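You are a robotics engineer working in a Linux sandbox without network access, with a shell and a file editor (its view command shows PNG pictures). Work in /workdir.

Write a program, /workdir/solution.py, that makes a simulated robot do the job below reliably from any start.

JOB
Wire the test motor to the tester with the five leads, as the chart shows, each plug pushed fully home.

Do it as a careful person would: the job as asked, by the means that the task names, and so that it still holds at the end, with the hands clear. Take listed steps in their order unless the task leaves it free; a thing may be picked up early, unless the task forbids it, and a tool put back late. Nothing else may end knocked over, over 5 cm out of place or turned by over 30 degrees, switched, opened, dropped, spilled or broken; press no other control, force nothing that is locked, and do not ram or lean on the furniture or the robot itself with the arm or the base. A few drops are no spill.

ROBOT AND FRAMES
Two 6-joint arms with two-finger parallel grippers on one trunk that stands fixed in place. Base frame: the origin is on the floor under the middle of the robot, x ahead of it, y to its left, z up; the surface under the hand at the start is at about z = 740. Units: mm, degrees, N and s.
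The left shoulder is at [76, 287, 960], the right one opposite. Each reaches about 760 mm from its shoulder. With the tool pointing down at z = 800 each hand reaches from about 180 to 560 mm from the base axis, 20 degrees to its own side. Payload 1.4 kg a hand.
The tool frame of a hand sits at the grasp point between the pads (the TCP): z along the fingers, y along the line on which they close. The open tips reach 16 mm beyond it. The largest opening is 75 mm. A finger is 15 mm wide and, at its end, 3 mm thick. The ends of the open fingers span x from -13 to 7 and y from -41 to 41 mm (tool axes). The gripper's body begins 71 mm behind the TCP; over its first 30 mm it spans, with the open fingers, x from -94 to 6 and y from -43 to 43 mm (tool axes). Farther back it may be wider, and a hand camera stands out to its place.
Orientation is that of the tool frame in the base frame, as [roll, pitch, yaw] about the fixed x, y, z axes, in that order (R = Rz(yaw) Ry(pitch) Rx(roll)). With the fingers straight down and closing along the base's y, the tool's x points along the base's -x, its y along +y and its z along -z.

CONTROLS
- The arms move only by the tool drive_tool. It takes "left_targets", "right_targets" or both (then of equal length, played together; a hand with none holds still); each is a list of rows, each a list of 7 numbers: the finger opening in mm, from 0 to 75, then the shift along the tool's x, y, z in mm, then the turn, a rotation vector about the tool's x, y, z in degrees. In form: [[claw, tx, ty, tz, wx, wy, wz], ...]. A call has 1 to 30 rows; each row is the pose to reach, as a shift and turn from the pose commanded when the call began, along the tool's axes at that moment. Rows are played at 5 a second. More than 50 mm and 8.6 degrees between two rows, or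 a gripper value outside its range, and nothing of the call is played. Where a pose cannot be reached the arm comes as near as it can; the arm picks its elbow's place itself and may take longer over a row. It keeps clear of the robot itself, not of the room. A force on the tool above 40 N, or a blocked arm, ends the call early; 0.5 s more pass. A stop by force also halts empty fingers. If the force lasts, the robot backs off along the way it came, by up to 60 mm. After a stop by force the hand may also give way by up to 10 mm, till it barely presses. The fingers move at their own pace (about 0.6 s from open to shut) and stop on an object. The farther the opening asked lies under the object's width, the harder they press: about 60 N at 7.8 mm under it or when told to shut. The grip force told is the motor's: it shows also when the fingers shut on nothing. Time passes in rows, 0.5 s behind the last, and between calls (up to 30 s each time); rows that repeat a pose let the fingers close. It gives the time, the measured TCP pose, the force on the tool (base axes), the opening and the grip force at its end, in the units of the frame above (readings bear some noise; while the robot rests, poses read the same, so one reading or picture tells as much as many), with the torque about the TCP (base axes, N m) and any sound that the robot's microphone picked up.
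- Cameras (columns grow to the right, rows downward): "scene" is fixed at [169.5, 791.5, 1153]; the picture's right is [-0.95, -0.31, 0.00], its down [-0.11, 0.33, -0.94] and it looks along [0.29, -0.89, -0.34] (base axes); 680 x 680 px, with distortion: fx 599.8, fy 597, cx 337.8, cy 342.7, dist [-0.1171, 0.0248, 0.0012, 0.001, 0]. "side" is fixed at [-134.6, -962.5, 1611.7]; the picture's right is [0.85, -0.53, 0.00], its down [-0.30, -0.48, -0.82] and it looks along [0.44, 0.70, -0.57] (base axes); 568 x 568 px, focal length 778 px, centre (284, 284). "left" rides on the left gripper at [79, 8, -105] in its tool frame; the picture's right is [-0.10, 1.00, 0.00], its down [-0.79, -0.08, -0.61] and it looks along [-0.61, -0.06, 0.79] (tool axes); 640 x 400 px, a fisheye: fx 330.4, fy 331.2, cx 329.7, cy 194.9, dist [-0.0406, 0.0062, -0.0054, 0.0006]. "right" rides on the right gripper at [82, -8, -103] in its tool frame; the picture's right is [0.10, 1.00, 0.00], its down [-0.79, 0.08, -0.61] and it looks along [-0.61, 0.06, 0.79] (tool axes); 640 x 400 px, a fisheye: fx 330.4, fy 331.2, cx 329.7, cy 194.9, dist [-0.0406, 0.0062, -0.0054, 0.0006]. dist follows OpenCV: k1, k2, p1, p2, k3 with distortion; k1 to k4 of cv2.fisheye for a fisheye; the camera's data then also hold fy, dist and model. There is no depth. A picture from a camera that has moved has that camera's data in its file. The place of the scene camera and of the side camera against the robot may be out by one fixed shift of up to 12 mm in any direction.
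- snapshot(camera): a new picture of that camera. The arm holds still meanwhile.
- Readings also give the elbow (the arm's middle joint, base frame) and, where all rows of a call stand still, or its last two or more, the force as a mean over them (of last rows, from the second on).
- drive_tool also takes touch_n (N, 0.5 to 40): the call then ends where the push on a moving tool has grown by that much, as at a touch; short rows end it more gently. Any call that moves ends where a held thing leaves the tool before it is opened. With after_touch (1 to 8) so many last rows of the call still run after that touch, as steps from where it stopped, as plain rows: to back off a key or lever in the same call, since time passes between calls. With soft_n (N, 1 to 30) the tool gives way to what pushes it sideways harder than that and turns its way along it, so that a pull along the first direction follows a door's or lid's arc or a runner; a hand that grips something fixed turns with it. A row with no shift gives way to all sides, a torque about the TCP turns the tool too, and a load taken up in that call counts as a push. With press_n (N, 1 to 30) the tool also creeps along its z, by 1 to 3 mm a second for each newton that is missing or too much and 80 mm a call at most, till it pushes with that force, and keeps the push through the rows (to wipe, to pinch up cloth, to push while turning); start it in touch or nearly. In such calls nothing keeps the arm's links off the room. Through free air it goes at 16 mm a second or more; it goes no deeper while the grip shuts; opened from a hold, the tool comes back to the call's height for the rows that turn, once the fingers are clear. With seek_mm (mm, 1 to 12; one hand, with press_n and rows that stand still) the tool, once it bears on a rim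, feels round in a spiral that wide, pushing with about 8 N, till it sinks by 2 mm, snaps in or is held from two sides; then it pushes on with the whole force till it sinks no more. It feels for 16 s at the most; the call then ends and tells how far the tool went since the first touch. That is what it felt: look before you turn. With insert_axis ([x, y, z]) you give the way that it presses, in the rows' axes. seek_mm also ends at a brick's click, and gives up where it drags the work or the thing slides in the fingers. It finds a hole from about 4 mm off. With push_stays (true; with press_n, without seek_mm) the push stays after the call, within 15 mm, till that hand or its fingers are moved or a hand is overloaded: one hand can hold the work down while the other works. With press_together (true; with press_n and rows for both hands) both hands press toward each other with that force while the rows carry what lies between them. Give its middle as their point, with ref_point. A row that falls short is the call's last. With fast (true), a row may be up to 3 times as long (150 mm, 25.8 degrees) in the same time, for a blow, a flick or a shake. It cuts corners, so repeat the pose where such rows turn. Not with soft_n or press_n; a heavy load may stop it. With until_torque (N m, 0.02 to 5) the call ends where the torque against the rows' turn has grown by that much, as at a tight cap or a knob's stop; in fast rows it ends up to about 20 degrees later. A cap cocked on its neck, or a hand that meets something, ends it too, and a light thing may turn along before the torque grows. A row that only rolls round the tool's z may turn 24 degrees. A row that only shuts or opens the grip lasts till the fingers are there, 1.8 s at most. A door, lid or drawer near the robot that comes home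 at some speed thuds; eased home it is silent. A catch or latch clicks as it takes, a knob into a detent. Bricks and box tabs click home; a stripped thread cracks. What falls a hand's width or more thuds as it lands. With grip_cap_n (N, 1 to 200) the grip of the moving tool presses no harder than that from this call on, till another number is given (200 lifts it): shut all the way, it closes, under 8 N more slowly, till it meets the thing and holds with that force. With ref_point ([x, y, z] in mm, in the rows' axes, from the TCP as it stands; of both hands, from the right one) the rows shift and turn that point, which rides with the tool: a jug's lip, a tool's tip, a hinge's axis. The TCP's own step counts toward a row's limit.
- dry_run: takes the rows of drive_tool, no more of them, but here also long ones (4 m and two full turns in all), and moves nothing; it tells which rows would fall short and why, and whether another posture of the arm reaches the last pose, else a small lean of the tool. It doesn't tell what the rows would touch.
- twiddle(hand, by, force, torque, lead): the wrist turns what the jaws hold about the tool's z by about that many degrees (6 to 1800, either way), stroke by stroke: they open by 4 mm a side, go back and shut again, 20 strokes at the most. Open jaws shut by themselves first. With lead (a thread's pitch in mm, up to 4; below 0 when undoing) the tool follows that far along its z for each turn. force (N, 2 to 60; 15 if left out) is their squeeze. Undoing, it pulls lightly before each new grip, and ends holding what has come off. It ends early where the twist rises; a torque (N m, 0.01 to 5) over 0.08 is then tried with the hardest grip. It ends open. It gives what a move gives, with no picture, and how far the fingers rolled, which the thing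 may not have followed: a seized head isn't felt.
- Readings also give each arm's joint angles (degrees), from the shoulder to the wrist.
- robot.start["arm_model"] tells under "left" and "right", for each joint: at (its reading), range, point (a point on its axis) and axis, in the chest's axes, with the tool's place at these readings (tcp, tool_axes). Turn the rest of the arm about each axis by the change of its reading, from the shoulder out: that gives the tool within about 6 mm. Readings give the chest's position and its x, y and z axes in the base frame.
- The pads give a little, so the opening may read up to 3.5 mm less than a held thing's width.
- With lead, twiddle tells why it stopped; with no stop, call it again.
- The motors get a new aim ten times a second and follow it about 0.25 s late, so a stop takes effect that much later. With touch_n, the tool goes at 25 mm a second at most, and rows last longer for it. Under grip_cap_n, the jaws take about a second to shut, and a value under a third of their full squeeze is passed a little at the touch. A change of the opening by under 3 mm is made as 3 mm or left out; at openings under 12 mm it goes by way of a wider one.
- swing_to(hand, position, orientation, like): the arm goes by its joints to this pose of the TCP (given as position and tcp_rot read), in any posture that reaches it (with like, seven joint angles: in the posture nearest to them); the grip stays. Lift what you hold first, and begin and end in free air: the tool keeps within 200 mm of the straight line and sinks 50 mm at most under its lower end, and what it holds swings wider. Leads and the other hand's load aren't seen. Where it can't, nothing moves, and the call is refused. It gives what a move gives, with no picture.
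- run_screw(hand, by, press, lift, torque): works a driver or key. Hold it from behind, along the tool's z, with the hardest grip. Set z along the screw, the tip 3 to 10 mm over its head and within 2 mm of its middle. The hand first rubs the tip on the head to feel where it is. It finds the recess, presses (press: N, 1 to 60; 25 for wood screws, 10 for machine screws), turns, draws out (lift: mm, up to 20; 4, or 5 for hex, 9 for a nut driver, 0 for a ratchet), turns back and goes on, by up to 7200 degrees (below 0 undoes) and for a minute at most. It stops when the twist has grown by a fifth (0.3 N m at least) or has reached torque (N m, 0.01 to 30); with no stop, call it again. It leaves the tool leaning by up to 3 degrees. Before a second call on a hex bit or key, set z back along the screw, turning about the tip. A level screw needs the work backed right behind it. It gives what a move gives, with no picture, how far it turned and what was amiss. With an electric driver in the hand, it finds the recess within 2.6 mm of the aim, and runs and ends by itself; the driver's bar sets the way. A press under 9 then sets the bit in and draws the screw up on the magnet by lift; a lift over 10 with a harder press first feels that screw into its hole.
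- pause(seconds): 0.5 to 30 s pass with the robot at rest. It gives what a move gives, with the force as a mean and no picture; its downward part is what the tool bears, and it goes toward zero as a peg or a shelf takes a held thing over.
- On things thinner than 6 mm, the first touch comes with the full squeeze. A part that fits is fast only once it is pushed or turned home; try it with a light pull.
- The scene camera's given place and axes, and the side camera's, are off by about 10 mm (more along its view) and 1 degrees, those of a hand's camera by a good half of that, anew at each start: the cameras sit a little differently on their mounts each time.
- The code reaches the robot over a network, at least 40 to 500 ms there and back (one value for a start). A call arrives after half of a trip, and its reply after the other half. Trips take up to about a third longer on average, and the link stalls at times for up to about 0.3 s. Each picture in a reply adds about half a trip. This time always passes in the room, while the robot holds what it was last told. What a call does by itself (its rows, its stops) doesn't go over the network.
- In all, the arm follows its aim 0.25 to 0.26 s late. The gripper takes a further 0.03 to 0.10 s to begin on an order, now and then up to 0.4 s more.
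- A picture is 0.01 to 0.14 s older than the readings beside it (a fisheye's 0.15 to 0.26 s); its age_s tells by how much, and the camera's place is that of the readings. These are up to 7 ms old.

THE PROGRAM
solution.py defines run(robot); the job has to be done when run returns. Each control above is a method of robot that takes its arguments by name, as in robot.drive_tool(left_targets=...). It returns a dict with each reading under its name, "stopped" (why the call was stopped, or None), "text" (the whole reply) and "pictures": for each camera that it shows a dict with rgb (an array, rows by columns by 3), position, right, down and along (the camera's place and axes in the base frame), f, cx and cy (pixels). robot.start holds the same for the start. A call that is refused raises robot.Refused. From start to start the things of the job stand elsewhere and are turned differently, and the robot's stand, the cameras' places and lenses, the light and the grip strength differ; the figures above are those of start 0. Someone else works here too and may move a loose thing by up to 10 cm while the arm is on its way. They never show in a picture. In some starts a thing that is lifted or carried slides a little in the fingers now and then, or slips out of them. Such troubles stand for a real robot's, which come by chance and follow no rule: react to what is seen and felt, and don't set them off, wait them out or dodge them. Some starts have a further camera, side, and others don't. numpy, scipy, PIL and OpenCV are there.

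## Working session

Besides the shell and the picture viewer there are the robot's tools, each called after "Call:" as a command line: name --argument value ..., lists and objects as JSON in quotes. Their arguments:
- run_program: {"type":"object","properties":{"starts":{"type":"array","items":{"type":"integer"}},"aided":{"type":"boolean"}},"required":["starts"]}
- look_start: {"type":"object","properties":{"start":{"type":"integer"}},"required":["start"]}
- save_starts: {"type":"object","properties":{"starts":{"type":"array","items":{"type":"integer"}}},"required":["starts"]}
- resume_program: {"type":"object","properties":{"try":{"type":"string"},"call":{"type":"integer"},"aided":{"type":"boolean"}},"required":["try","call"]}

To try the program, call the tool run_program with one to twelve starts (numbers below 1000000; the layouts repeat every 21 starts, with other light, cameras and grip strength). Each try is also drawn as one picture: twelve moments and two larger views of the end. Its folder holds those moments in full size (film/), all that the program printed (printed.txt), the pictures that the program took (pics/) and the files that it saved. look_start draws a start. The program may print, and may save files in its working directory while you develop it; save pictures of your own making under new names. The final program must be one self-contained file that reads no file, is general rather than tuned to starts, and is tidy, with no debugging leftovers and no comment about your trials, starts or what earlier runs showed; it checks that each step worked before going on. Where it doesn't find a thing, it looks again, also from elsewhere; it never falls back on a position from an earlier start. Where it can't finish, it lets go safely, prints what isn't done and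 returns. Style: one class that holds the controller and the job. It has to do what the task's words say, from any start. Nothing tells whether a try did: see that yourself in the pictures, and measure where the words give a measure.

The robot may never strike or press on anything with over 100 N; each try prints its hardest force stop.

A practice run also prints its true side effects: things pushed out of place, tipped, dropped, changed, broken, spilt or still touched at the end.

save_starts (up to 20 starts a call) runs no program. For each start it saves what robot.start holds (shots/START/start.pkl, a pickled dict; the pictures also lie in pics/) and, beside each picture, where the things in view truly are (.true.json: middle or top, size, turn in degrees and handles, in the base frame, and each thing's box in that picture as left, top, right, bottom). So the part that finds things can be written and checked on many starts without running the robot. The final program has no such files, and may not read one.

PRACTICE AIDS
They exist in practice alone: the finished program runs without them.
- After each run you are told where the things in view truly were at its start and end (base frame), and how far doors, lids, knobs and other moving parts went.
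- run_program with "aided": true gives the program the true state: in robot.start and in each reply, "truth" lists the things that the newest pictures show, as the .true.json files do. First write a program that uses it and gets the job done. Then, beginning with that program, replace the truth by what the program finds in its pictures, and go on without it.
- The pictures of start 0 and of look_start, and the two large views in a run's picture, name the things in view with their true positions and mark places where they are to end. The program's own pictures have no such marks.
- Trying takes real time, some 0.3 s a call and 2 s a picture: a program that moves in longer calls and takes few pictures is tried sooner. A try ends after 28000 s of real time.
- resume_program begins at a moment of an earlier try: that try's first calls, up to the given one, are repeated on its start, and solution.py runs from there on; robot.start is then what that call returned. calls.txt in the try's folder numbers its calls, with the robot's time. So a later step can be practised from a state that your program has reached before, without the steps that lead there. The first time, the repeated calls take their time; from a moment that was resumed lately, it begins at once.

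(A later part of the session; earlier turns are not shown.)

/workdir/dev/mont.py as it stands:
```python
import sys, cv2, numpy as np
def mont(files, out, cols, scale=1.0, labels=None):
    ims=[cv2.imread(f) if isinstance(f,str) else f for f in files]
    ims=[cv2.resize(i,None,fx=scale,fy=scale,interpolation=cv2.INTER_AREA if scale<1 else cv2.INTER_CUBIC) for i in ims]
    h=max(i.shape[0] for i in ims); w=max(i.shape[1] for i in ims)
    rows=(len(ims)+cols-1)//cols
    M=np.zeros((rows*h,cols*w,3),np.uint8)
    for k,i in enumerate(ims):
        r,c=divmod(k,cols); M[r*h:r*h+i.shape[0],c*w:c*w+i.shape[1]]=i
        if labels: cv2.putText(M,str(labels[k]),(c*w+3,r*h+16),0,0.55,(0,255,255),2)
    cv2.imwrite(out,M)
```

View /workdir/view/a.png

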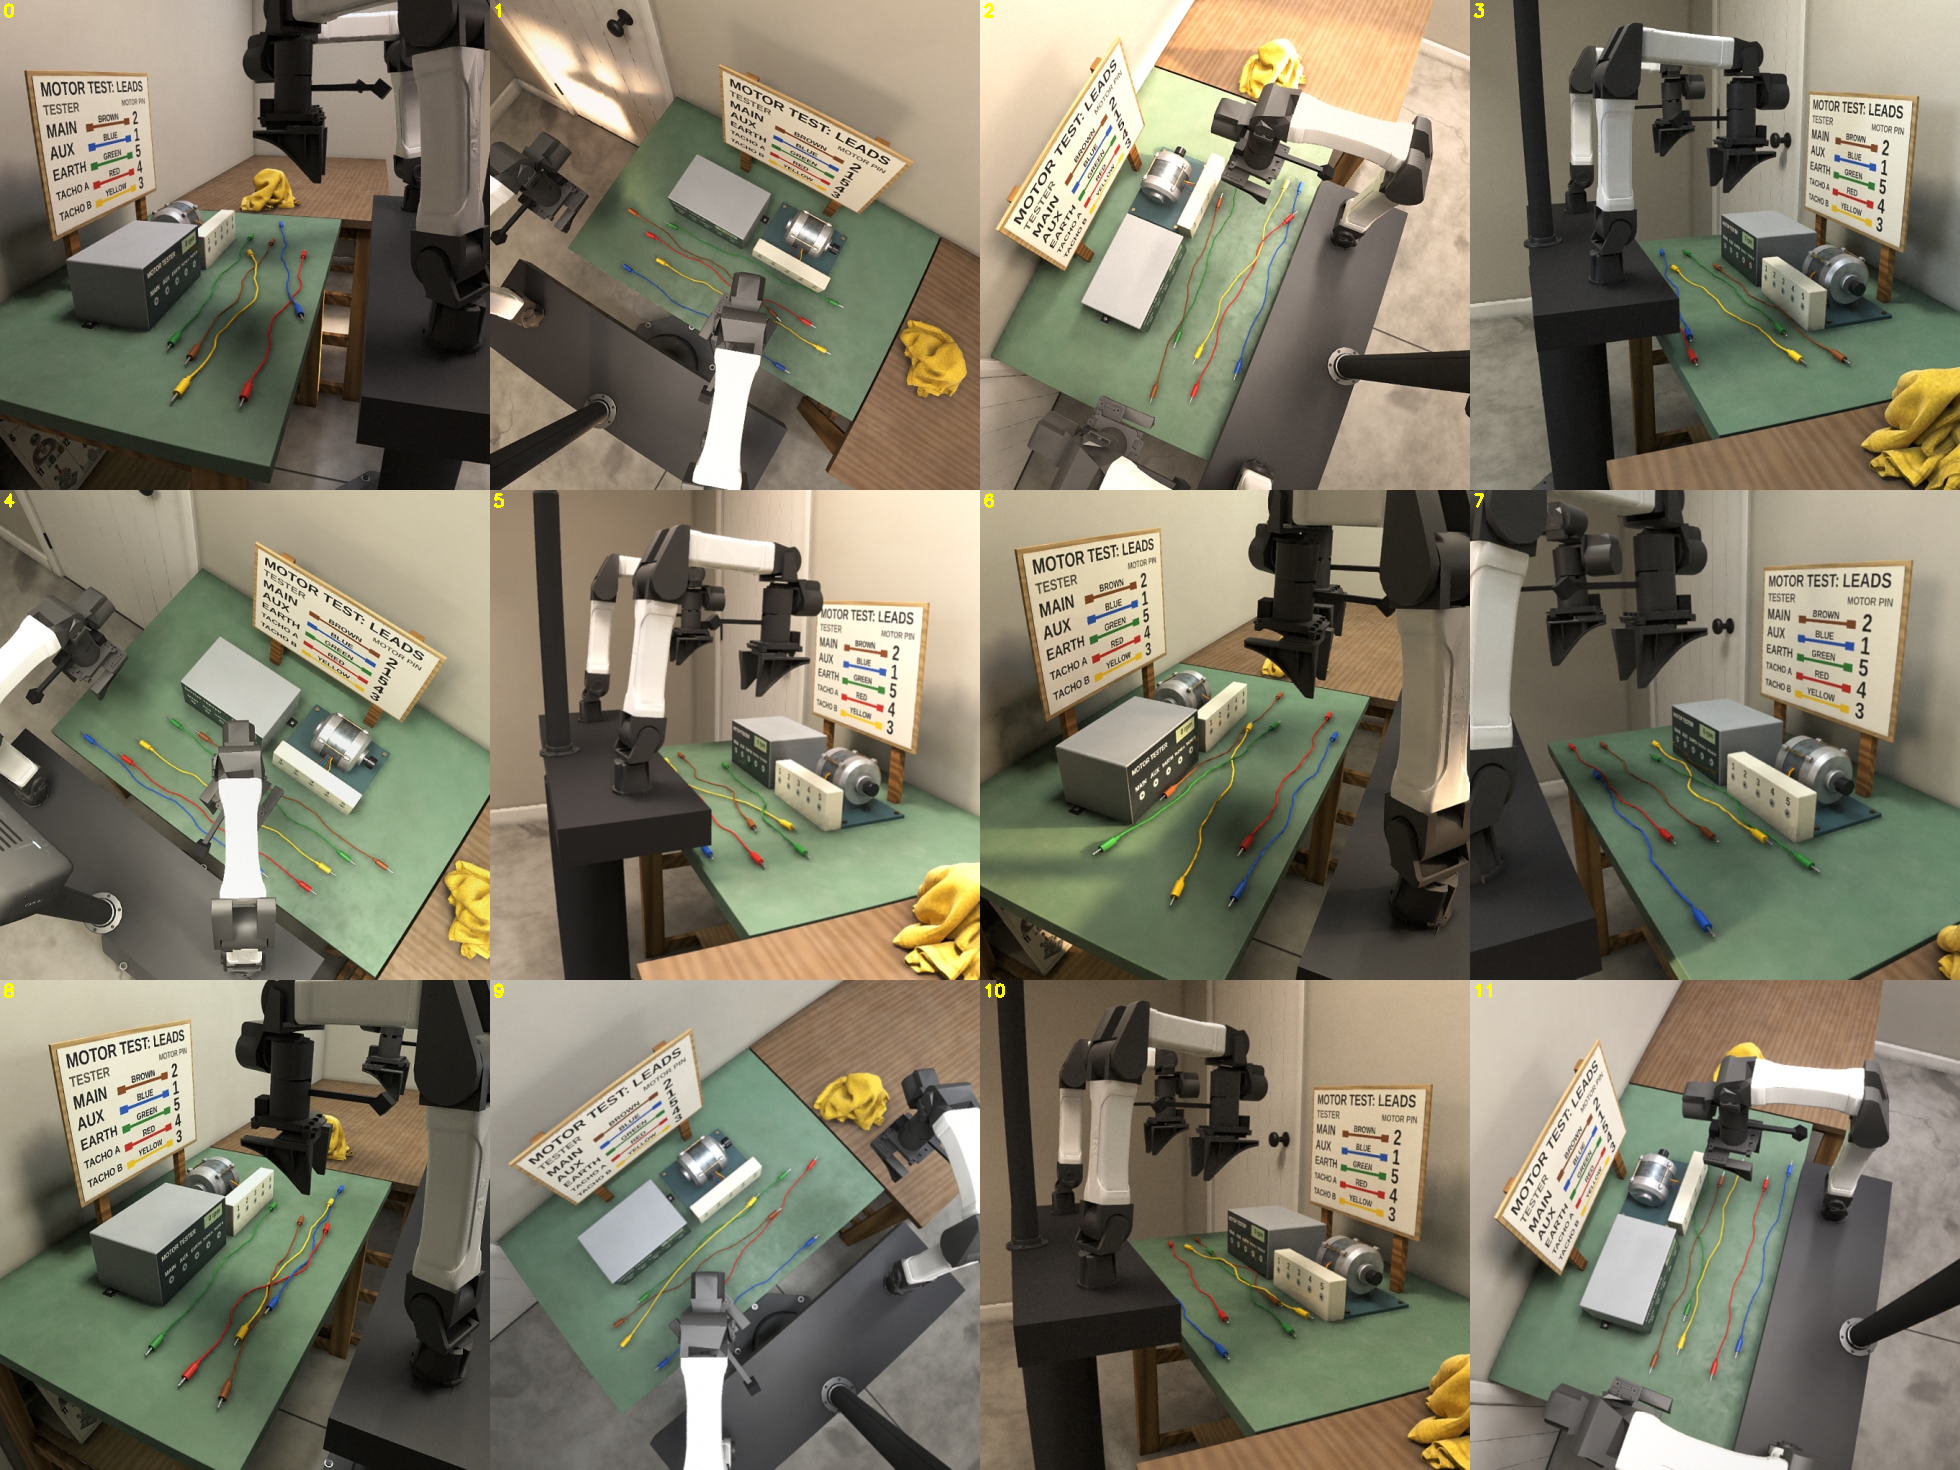

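View /workdir/view/b.png

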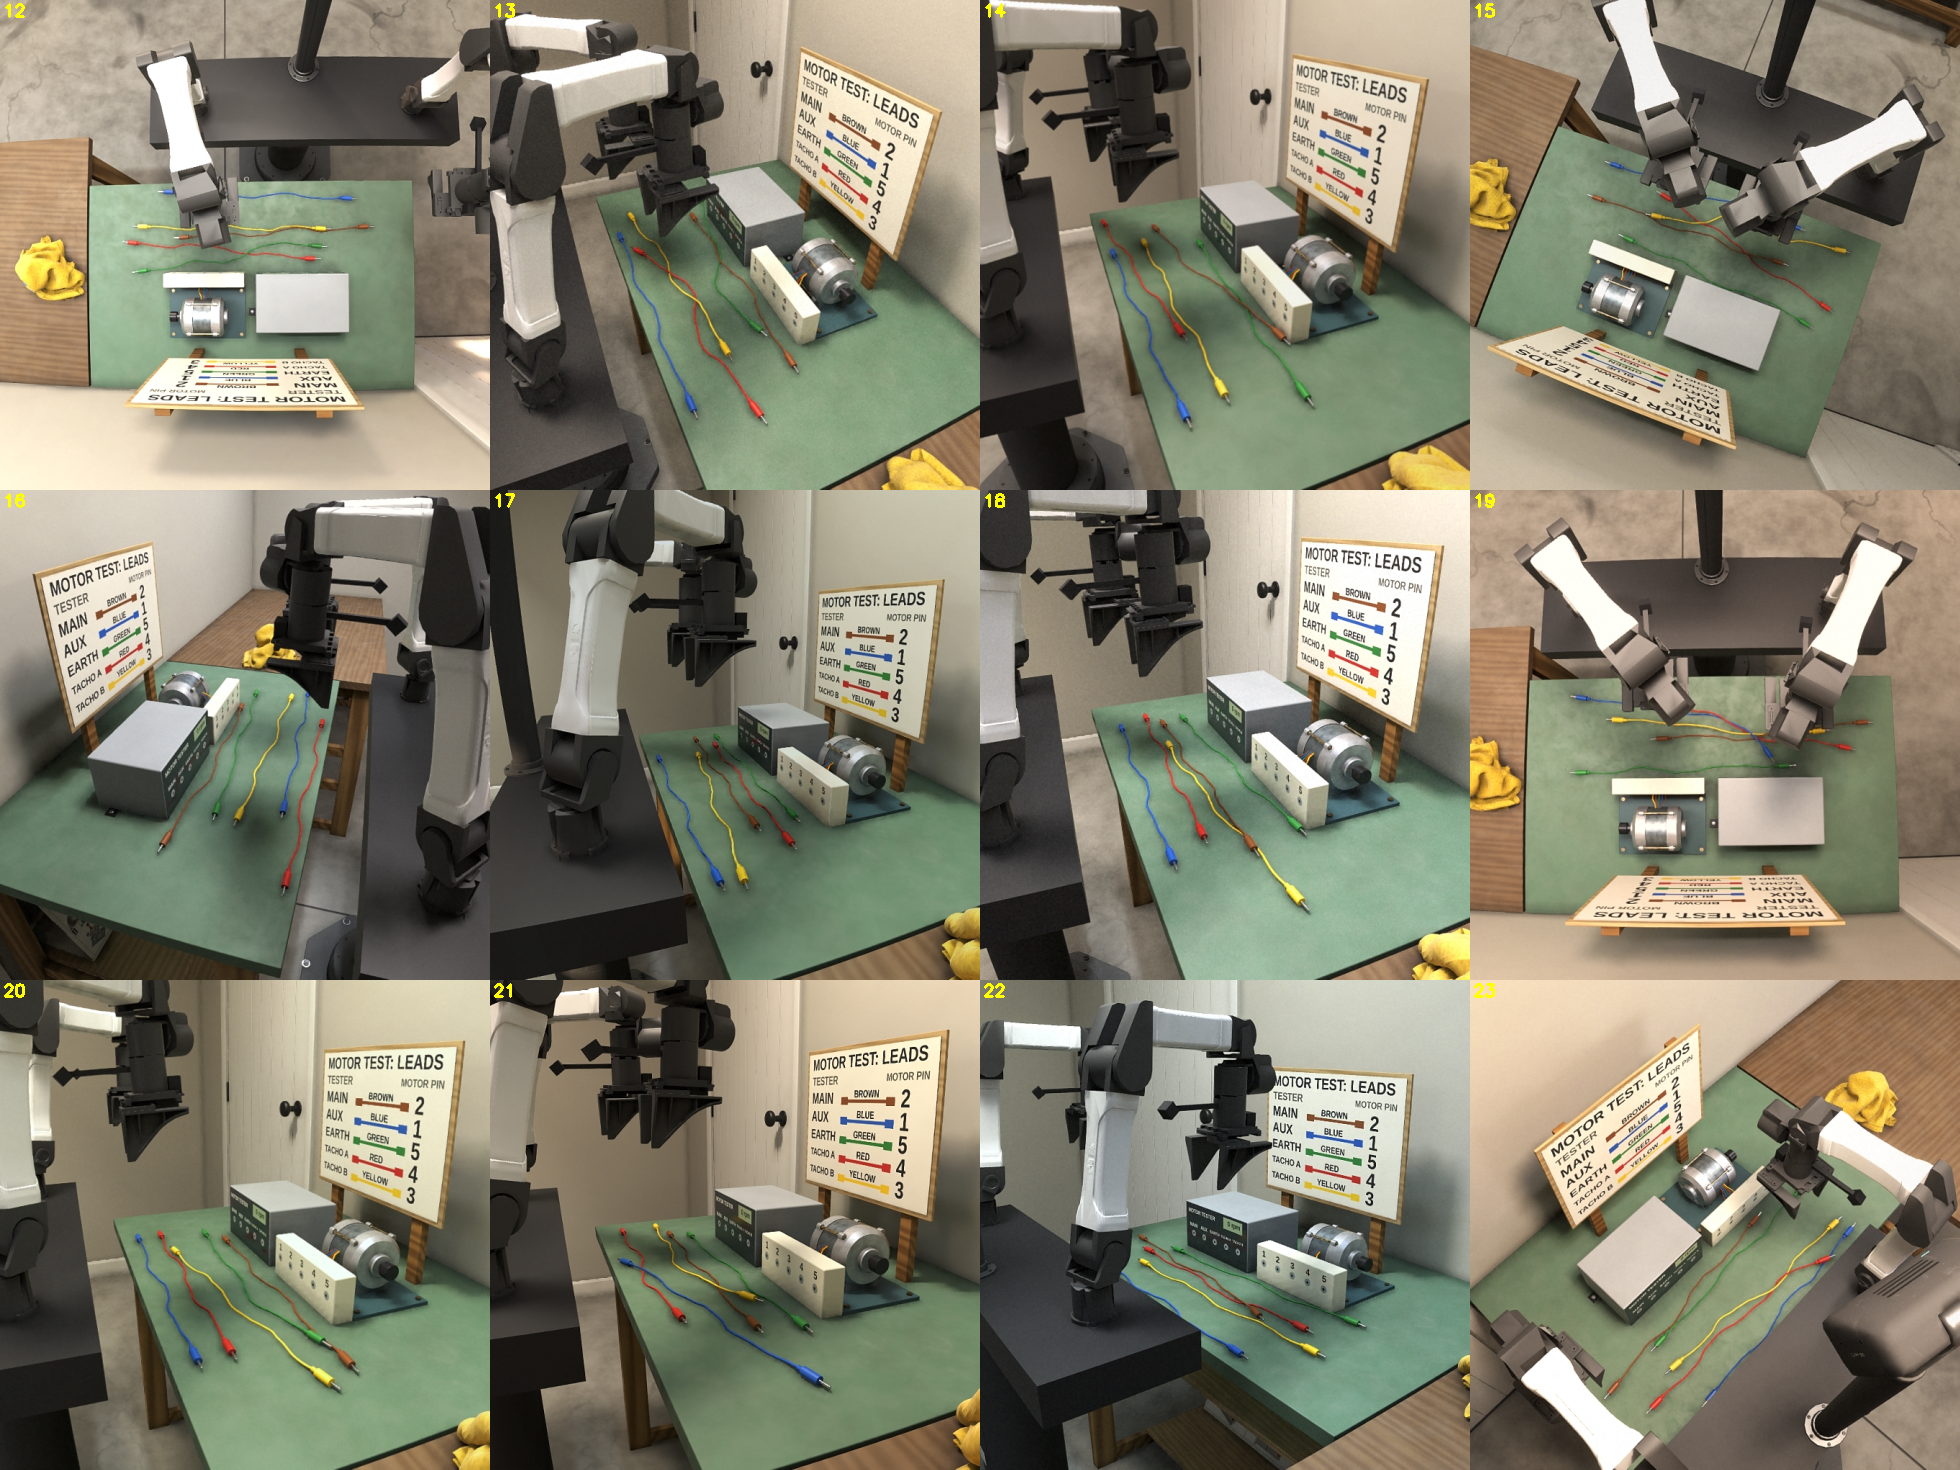

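View /workdir/view/c.png

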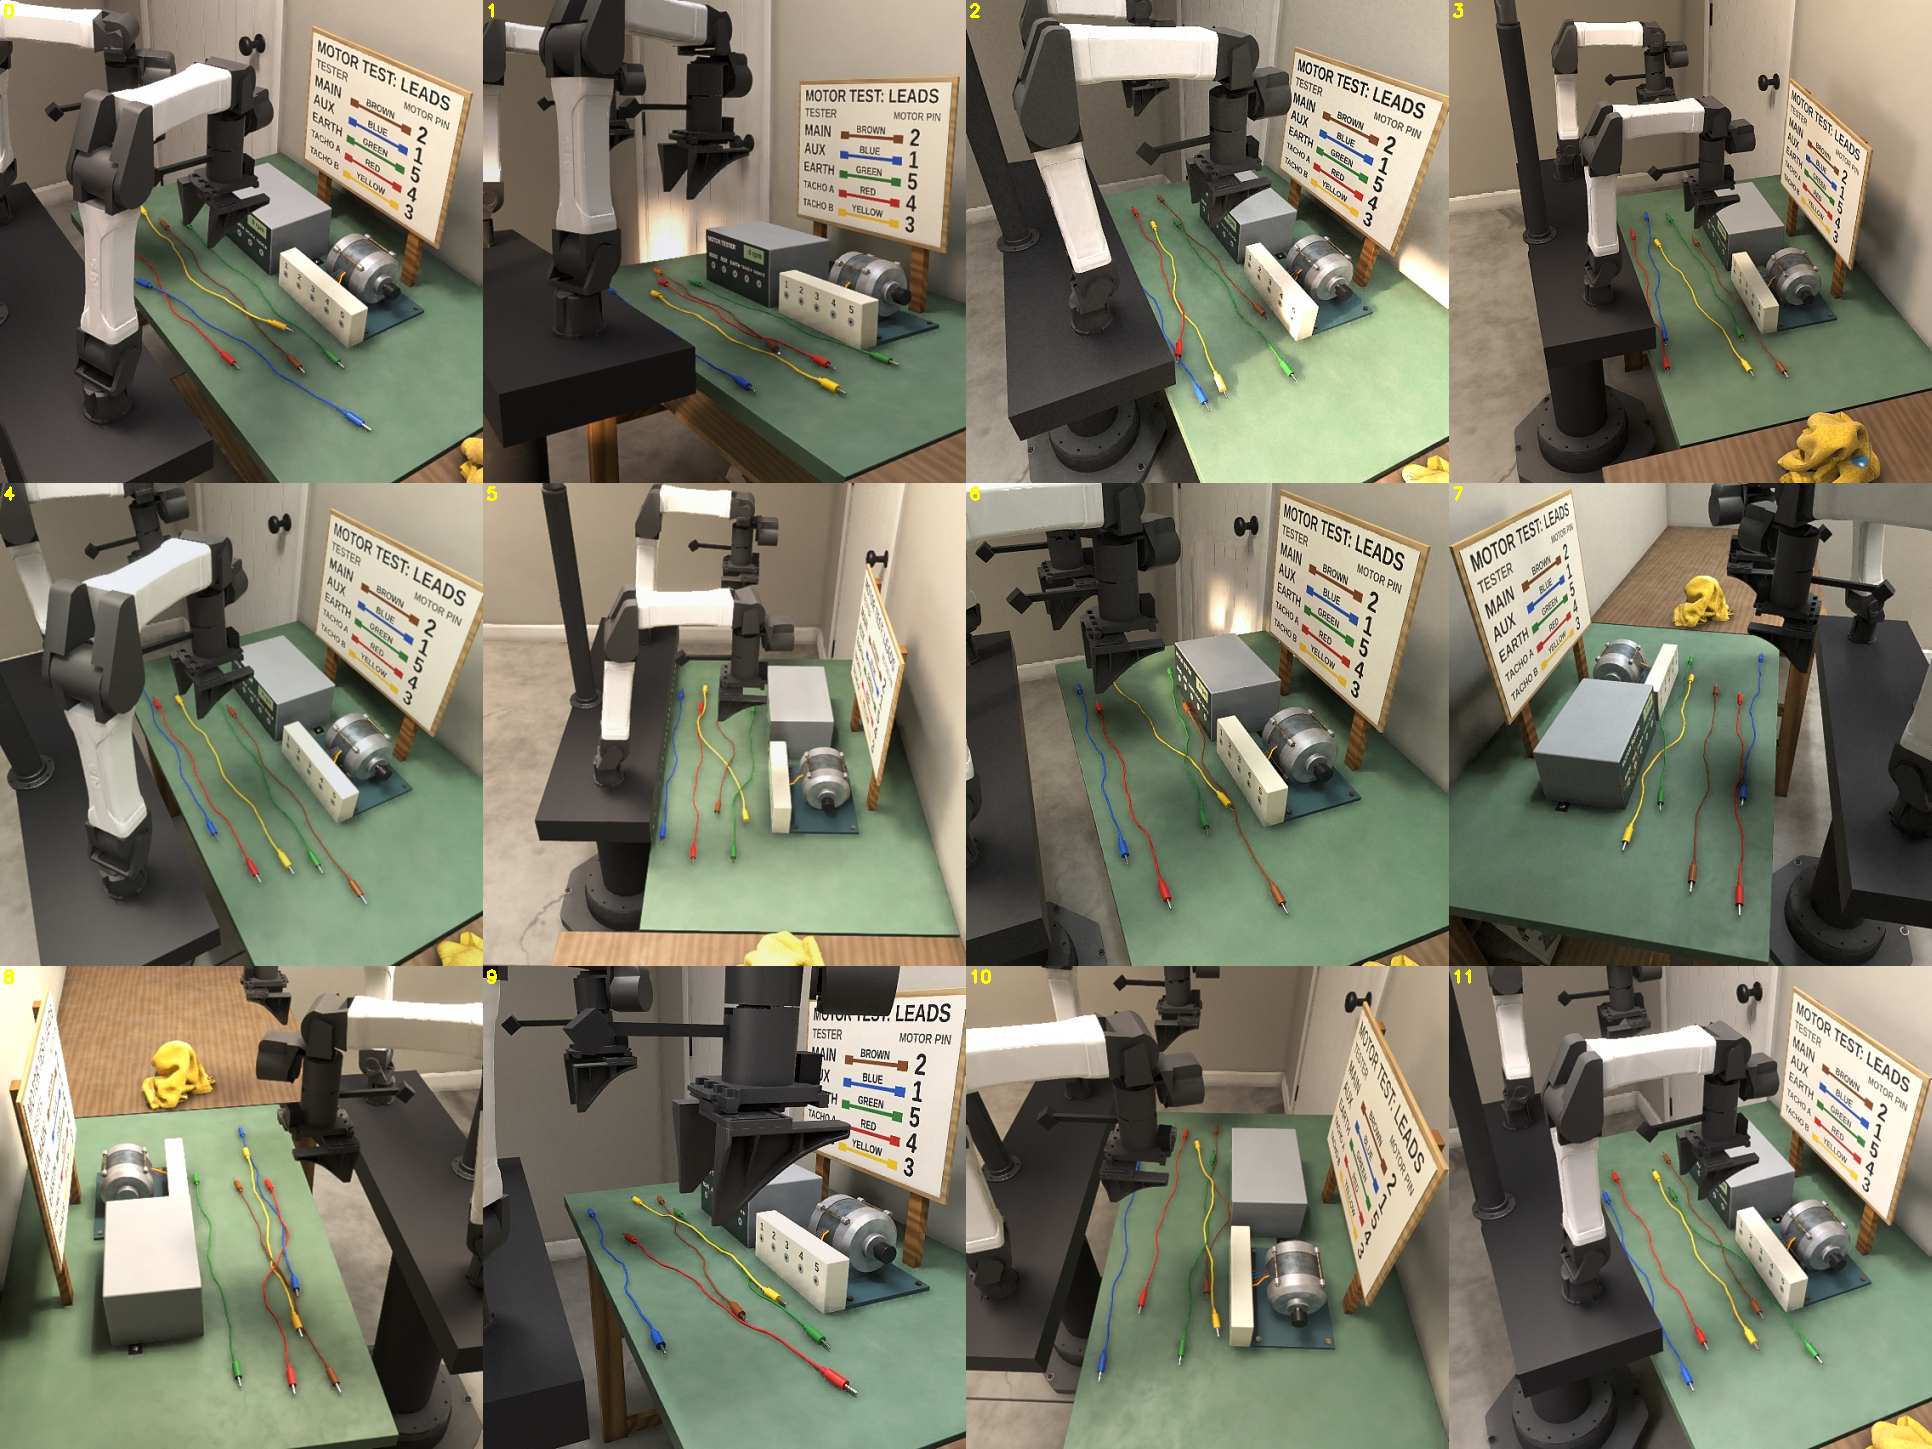

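```bash
cd /workdir; python3 - <<'E'
import sys,pickle,json,glob,os; sys.path.insert(0,'dev')
from mont import mont
import numpy as np
mont([f'shots/{i}/pics/000_{h}.png' for i in range(0,6) for h in ('right','left')],'view/a.png',3,1,[f'{i}{h}' for i in range(6) for h in 'rl'])
for i in range(40):
    s=pickle.load(open(f'shots/{i}/start.pkl','rb'))
    th={}
    for f in glob.glob(f'shots/{i}/pics/*.true.json'):
        for t in json.load(open(f))['things']:
            th[(t['name'],tuple(t['centre']))]=t
    names=set(k[0] for k in th)
    pl=sorted([(k[0][:2],)+tuple(int(v) for v in k[1]) for k in th if 'plug' in k[0]])
    print(i,list(s['pictures']),s['left_position'],s['right_position'],s['chest position'],[n for n in names if 'plug' not in n and 'lead' not in n])
    print('    ',' '.join('%s(%d,%d,%d)'%p for p in pl))
E
```

```text
0 ['scene', 'right', 'left', 'side'] [249.8, 107.5, 1025.6] [290.1, -169.6, 1025.2] [0.0, 0.0, 960.0] []
     bl(283,81,747) bl(429,-448,746) br(421,-287,746) br(426,261,746) gr(472,234,746) gr(488,-314,746) re(316,330,746) re(322,-215,746) ye(409,346,746) ye(456,-189,747)
1 ['scene', 'right', 'left', 'side'] [307.0, 303.7, 1025.0] [272.9, -195.3, 1024.5] [0.1, 0.0, 960.2] []
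     bl(286,-361,746) bl(303,186,746) br(408,-269,747) br(462,275,746) gr(486,137,746) gr(528,-410,746) re(426,180,746) re(437,-365,746) ye(373,109,746) ye(390,-439,746)
2 ['scene', 'right', 'left', 'side'] [306.1, 297.8, 1024.0] [278.0, -279.5, 1024.4] [0.0, -0.1, 960.0] []
     bl(179,103,746) bl(205,-445,746) br(352,242,746) br(403,-304,746) gr(353,92,746) gr(375,-456,746) re(201,-338,750) re(258,199,746) ye(246,-435,746) ye(288,107,746)
3 ['scene', 'right', 'left', 'side'] [306.9, 300.9, 1024.7] [293.7, -263.0, 1025.1] [-0.1, 0.1, 960.1] []
     bl(203,-350,746) bl(281,192,746) br(387,19,746) br(431,-526,746) gr(345,160,746) gr(380,-387,746) re(183,-443,746) re(220,104,746) ye(279,41,746) ye(358,-502,746)
4 ['scene', 'right', 'left', 'side'] [299.8, 299.9, 1025.6] [250.1, -115.9, 1025.0] [0.2, 0.0, 960.1] []
     bl(243,-205,746) bl(249,343,746) br(429,-438,746) br(432,110,746) gr(392,-356,746) gr(417,191,746) re(266,227,746) re(278,-321,746) ye(324,215,746) ye(341,-332,746)
5 ['scene', 'right', 'left', 'side'] [307.8, 300.5, 1025.7] [313.6, -240.0, 1025.7] [0.0, 0.0, 959.9] []
     bl(179,-364,746) bl(185,184,746) br(303,-282,746) br(307,252,746) gr(342,-421,746) gr(395,118,746) re(246,125,746) re(253,-423,746) ye(253,210,746) ye(370,-310,747)
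6 ['scene', 'right', 'left', 'side'] [261.4, 85.3, 1025.4] [296.2, -156.9, 1025.6] [0.1, -0.0, 960.0] []
     bl(288,-270,746) bl(297,278,746) br(487,-441,746) br(523,103,746) gr(435,-259,746) gr(537,279,746) re(329,-374,746) re(329,174,746) ye(379,313,746) ye(489,-222,746)
7 ['scene', 'right', 'left', 'side'] [244.8, 122.1, 1025.4] [301.0, -141.8, 1025.5] [0.2, 0.1, 960.0] []
     bl(307,-362,746) bl(315,186,746) br(383,379,746) br(415,-168,746) gr(470,225,746) gr(505,-315,746) re(304,404,746) re(350,-142,746) ye(488,-216,746) ye(509,322,746)
8 ['scene', 'right', 'left', 'side'] [290.2, 163.8, 1025.4] [268.9, -456.6, 1021.9] [-0.0, 0.1, 959.8] ['yellow t-shirt']
     bl(349,165,747) bl(377,-382,747) br(330,381,746) br(415,-162,746) gr(484,347,746) gr(506,-201,746) re(346,-156,746) re(399,374,746) ye(365,260,746) ye(378,-288,746)
9 ['scene', 'right', 'left', 'side'] [252.4, 111.3, 1024.8] [264.9, -454.9, 1023.3] [-0.1, 0.1, 959.9] ['yellow t-shirt']
     bl(284,-234,746) bl(292,314,746) br(415,-204,747) br(459,341,746) gr(469,240,746) gr(486,-306,746) re(336,137,746) re(458,-397,746) ye(406,359,746) ye(485,-183,746)
10 ['scene', 'right', 'left', 'side'] [307.2, 300.6, 1024.2] [280.4, -181.9, 1025.2] [0.1, -0.1, 960.1] []
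     bl(232,148,746) bl(244,-400,746) br(431,-230,746) br(440,302,746) gr(389,-366,746) gr(434,177,746) re(300,-265,746) re(352,280,746) ye(389,230,746) ye(454,-308,746)
11 ['scene', 'right', 'left', 'side'] [306.5, 301.1, 1024.4] [283.6, -275.2, 1024.5] [-0.1, -0.0, 960.0] []
     bl(193,-469,746) bl(208,78,746) br(380,-375,746) br(399,173,746) gr(359,26,746) gr(428,-507,746) re(251,-399,746) re(253,149,746) ye(337,-436,746) ye(348,111,746)
12 ['scene', 'right', 'left', 'side'] [307.7, 303.3, 1024.1] [321.7, -235.8, 1025.3] [-0.1, -0.1, 960.1] []
     bl(283,-409,746) bl(310,138,746) br(397,187,746) br(424,-361,746) gr(454,45,746) gr(526,-490,746) re(438,-521,746) re(491,25,746) ye(389,-489,746) ye(401,58,746)
13 ['scene', 'right', 'left', 'side'] [267.1, 67.1, 1024.5] [301.5, -147.9, 1025.6] [0.1, 0.1, 960.0] []
     bl(279,201,746) bl(284,-347,746) br(490,211,746) br(494,-334,746) gr(472,-230,746) gr(547,299,746) re(308,121,746) re(387,-404,746) ye(329,282,746) ye(390,-257,746)
14 ['scene', 'right', 'left', 'side'] [264.4, 67.3, 1023.8] [280.8, -183.5, 1024.2] [-0.1, 0.1, 959.9] []
     bl(282,105,746) bl(302,-442,746) br(414,206,746) br(522,-330,746) gr(491,-472,746) gr(499,76,746) re(286,293,746) re(352,-251,746) ye(368,130,746) ye(373,-418,746)
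15 ['scene', 'right', 'left', 'side'] [263.7, 78.6, 1025.6] [251.7, -109.5, 1024.8] [0.0, -0.0, 960.0] []
     bl(250,194,746) bl(261,-354,746) br(359,183,746) br(368,-365,746) gr(446,-238,746) gr(493,307,746) re(296,-184,746) re(431,347,746) ye(266,335,746) ye(358,-187,746)
16 ['scene', 'right', 'left', 'side'] [263.7, 71.5, 1025.3] [282.5, -179.6, 1024.8] [0.0, 0.1, 960.0] []
     bl(316,68,746) bl(344,-479,746) br(511,215,746) br(519,-332,746) gr(446,111,746) gr(500,-435,746) re(277,244,746) re(281,-304,746) ye(389,-434,746) ye(399,114,746)
17 ['scene', 'right', 'left', 'side'] [273.9, 192.0, 1024.7] [262.3, -71.5, 1025.6] [-0.0, 0.1, 960.1] []
     bl(234,267,746) bl(241,-281,746) br(354,-147,746) br(370,400,746) gr(436,-143,746) gr(441,405,746) re(389,-222,746) re(414,325,746) ye(278,-289,746) ye(344,254,746)
18 ['scene', 'right', 'left', 'side'] [258.3, 95.7, 1025.0] [302.6, -145.7, 1025.1] [-0.1, 0.0, 960.1] []
     bl(298,-294,746) bl(312,253,746) br(418,238,746) br(426,-310,747) gr(477,254,746) gr(519,-292,746) re(363,-250,746) re(386,297,746) ye(400,105,746) ye(437,-441,746)
19 ['scene', 'right', 'left', 'side'] [296.5, 160.9, 1025.3] [257.5, -100.0, 1025.4] [0.0, -0.2, 960.0] []
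     bl(260,-363,746) bl(418,145,747) br(336,403,746) br(375,-141,746) gr(450,188,746) gr(465,-360,746) re(272,-173,746) re(404,353,746) ye(322,-262,746) ye(358,285,746)
20 ['scene', 'right', 'left', 'side'] [275.8, 446.4, 1022.1] [251.4, -113.6, 1024.3] [0.1, 0.1, 960.0] []
     bl(295,-316,746) bl(296,232,746) br(495,-404,746) br(495,144,746) gr(461,208,746) gr(484,-335,746) re(348,-312,746) re(353,236,746) ye(362,113,746) ye(445,-428,746)
21 ['scene', 'right', 'left', 'side'] [261.7, 87.0, 1025.3] [300.8, -150.5, 1025.3] [0.1, -0.0, 960.2] []
     bl(283,81,747) bl(429,-448,746) br(421,-287,746) br(426,261,746) gr(472,234,746) gr(488,-314,746) re(316,330,746) re(322,-215,746) ye(409,346,746) ye(456,-189,747)
22 ['scene', 'right', 'left', 'side'] [307.0, 300.0, 1025.4] [321.0, -233.0, 1025.1] [-0.0, 0.1, 959.9] []
     bl(286,-361,746) bl(303,186,746) br(408,-269,747) br(462,275,746) gr(486,137,746) gr(528,-410,746) re(426,180,746) re(437,-365,746) ye(373,109,746) ye(390,-439,746)
23 ['scene', 'right', 'left', 'side'] [306.1, 297.7, 1023.9] [269.3, -287.7, 1024.3] [-0.1, -0.1, 959.9] []
     bl(179,103,746) bl(206,-445,746) br(352,242,746) br(403,-303,746) gr(353,92,746) gr(376,-456,746) re(201,-338,750) re(258,199,746) ye(247,-435,746) ye(288,107,746)
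24 ['scene', 'right', 'left', 'side'] [306.8, 296.8, 1024.5] [284.5, -272.9, 1025.0] [0.1, 0.1, 960.1] []
     bl(203,-350,746) bl(281,192,746) br(387,19,746) br(431,-526,746) gr(345,160,746) gr(380,-387,746) re(183,-443,746) re(220,104,746) ye(279,41,746) ye(358,-502,746)
25 ['scene', 'right', 'left', 'side'] [275.6, 440.8, 1029.0] [284.5, -179.9, 1025.0] [-0.1, -0.0, 959.9] []
     bl(243,-205,746) bl(249,343,746) br(429,-438,746) br(432,110,746) gr(392,-356,746) gr(417,191,746) re(266,227,746) re(278,-321,746) ye(324,215,746) ye(341,-332,746)
26 ['scene', 'right', 'left', 'side'] [307.2, 297.6, 1025.3] [281.1, -179.2, 1025.4] [-0.1, 0.0, 960.2] []
     bl(179,-364,746) bl(185,184,746) br(303,-282,746) br(307,252,746) gr(342,-420,746) gr(395,118,746) re(246,125,746) re(253,-423,746) ye(253,210,746) ye(370,-310,747)
27 ['scene', 'right', 'left', 'side'] [258.7, 93.6, 1025.4] [303.8, -142.9, 1025.7] [-0.0, -0.1, 960.1] []
     bl(288,-270,746) bl(297,278,746) br(487,-441,746) br(523,103,746) gr(435,-259,746) gr(537,279,746) re(329,-374,746) re(329,174,746) ye(379,313,746) ye(489,-222,746)
28 ['scene', 'right', 'left', 'side'] [249.3, 106.9, 1025.2] [260.2, -92.4, 1024.9] [-0.0, 0.1, 960.1] []
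     bl(307,-362,746) bl(315,186,746) br(383,379,746) br(415,-168,746) gr(470,225,746) gr(505,-315,746) re(304,404,746) re(350,-142,746) ye(488,-216,746) ye(509,322,746)
29 ['scene', 'right', 'left', 'side'] [292.4, 159.2, 1025.4] [263.9, -76.9, 1025.5] [0.0, 0.1, 960.2] []
     bl(350,165,747) bl(376,-382,747) br(330,381,746) br(415,-162,746) gr(484,346,746) gr(506,-201,746) re(346,-156,746) re(399,374,746) ye(365,260,746) ye(378,-288,746)
30 ['scene', 'right', 'left', 'side'] [254.1, 101.6, 1025.1] [267.4, -454.2, 1024.9] [0.1, 0.0, 960.0] ['yellow t-shirt']
     bl(285,-234,746) bl(292,314,746) br(415,-204,747) br(459,342,746) gr(469,240,746) gr(486,-306,746) re(336,137,746) re(458,-397,746) ye(406,359,746) ye(485,-182,746)
31 ['scene', 'right', 'left', 'side'] [307.3, 300.5, 1024.9] [310.7, -245.2, 1025.5] [0.2, -0.1, 959.8] []
     bl(232,148,746) bl(244,-400,746) br(431,-230,746) br(440,302,746) gr(389,-366,746) gr(434,177,746) re(300,-265,746) re(352,280,746) ye(389,230,746) ye(454,-308,746)
32 ['scene', 'right', 'left', 'side'] [306.3, 298.6, 1024.5] [292.4, -265.4, 1024.9] [-0.1, 0.0, 960.0] []
     bl(193,-469,746) bl(208,78,746) br(380,-375,746) br(399,173,746) gr(359,26,746) gr(428,-507,746) re(251,-399,746) re(253,149,746) ye(337,-436,746) ye(348,111,746)
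33 ['scene', 'right', 'left', 'side'] [307.8, 303.7, 1024.0] [276.1, -287.4, 1024.7] [-0.0, -0.0, 960.0] []
     bl(283,-409,746) bl(310,138,746) br(397,187,746) br(424,-360,746) gr(454,45,746) gr(526,-490,746) re(438,-521,746) re(491,25,746) ye(389,-489,746) ye(401,58,746)
34 ['scene', 'right', 'left', 'side'] [259.5, 82.0, 1026.2] [297.9, -155.0, 1025.6] [0.1, 0.1, 960.0] []
     bl(279,201,746) bl(284,-347,746) br(490,211,746) br(494,-334,746) gr(472,-230,746) gr(547,299,746) re(308,121,746) re(387,-404,746) ye(329,282,746) ye(390,-257,746)
35 ['scene', 'right', 'left', 'side'] [307.0, 301.3, 1023.8] [273.2, -195.3, 1024.0] [0.0, 0.1, 959.9] []
     bl(282,105,746) bl(302,-442,746) br(414,206,746) br(522,-330,746) gr(491,-472,746) gr(499,76,746) re(286,293,746) re(352,-251,746) ye(368,130,746) ye(373,-418,746)
36 ['scene', 'right', 'left', 'side'] [257.3, 97.0, 1025.3] [298.1, -160.1, 1029.1] [0.2, 0.0, 959.8] []
     bl(250,194,746) bl(261,-354,746) br(359,183,746) br(368,-365,746) gr(446,-238,746) gr(493,307,746) re(296,-184,746) re(431,347,746) ye(266,335,746) ye(358,-187,746)
37 ['scene', 'right', 'left', 'side'] [306.1, 300.5, 1024.2] [287.7, -172.0, 1024.4] [-0.1, 0.1, 959.8] []
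     bl(316,68,746) bl(344,-479,746) br(511,215,746) br(519,-332,746) gr(446,111,746) gr(500,-435,746) re(277,244,746) re(281,-304,746) ye(389,-434,746) ye(399,114,746)
38 ['scene', 'right', 'left', 'side'] [289.5, 165.0, 1025.8] [398.9, -304.0, 884.6] [-0.2, 0.1, 960.1] ['yellow t-shirt']
     bl(234,267,746) bl(241,-281,746) br(354,-147,746) br(370,400,746) gr(436,-143,746) gr(441,405,746) re(389,-222,746) re(414,325,746) ye(278,-289,746) ye(344,254,746)
39 ['scene', 'right', 'left', 'side'] [260.0, 79.9, 1026.2] [296.3, -158.5, 1024.8] [0.2, 0.2, 960.0] []
     bl(298,-294,746) bl(312,253,746) br(418,238,746) br(426,-310,747) gr(477,254,746) gr(519,-292,746) re(363,-250,746) re(386,297,746) ye(400,105,746) ye(437,-441,746)
```

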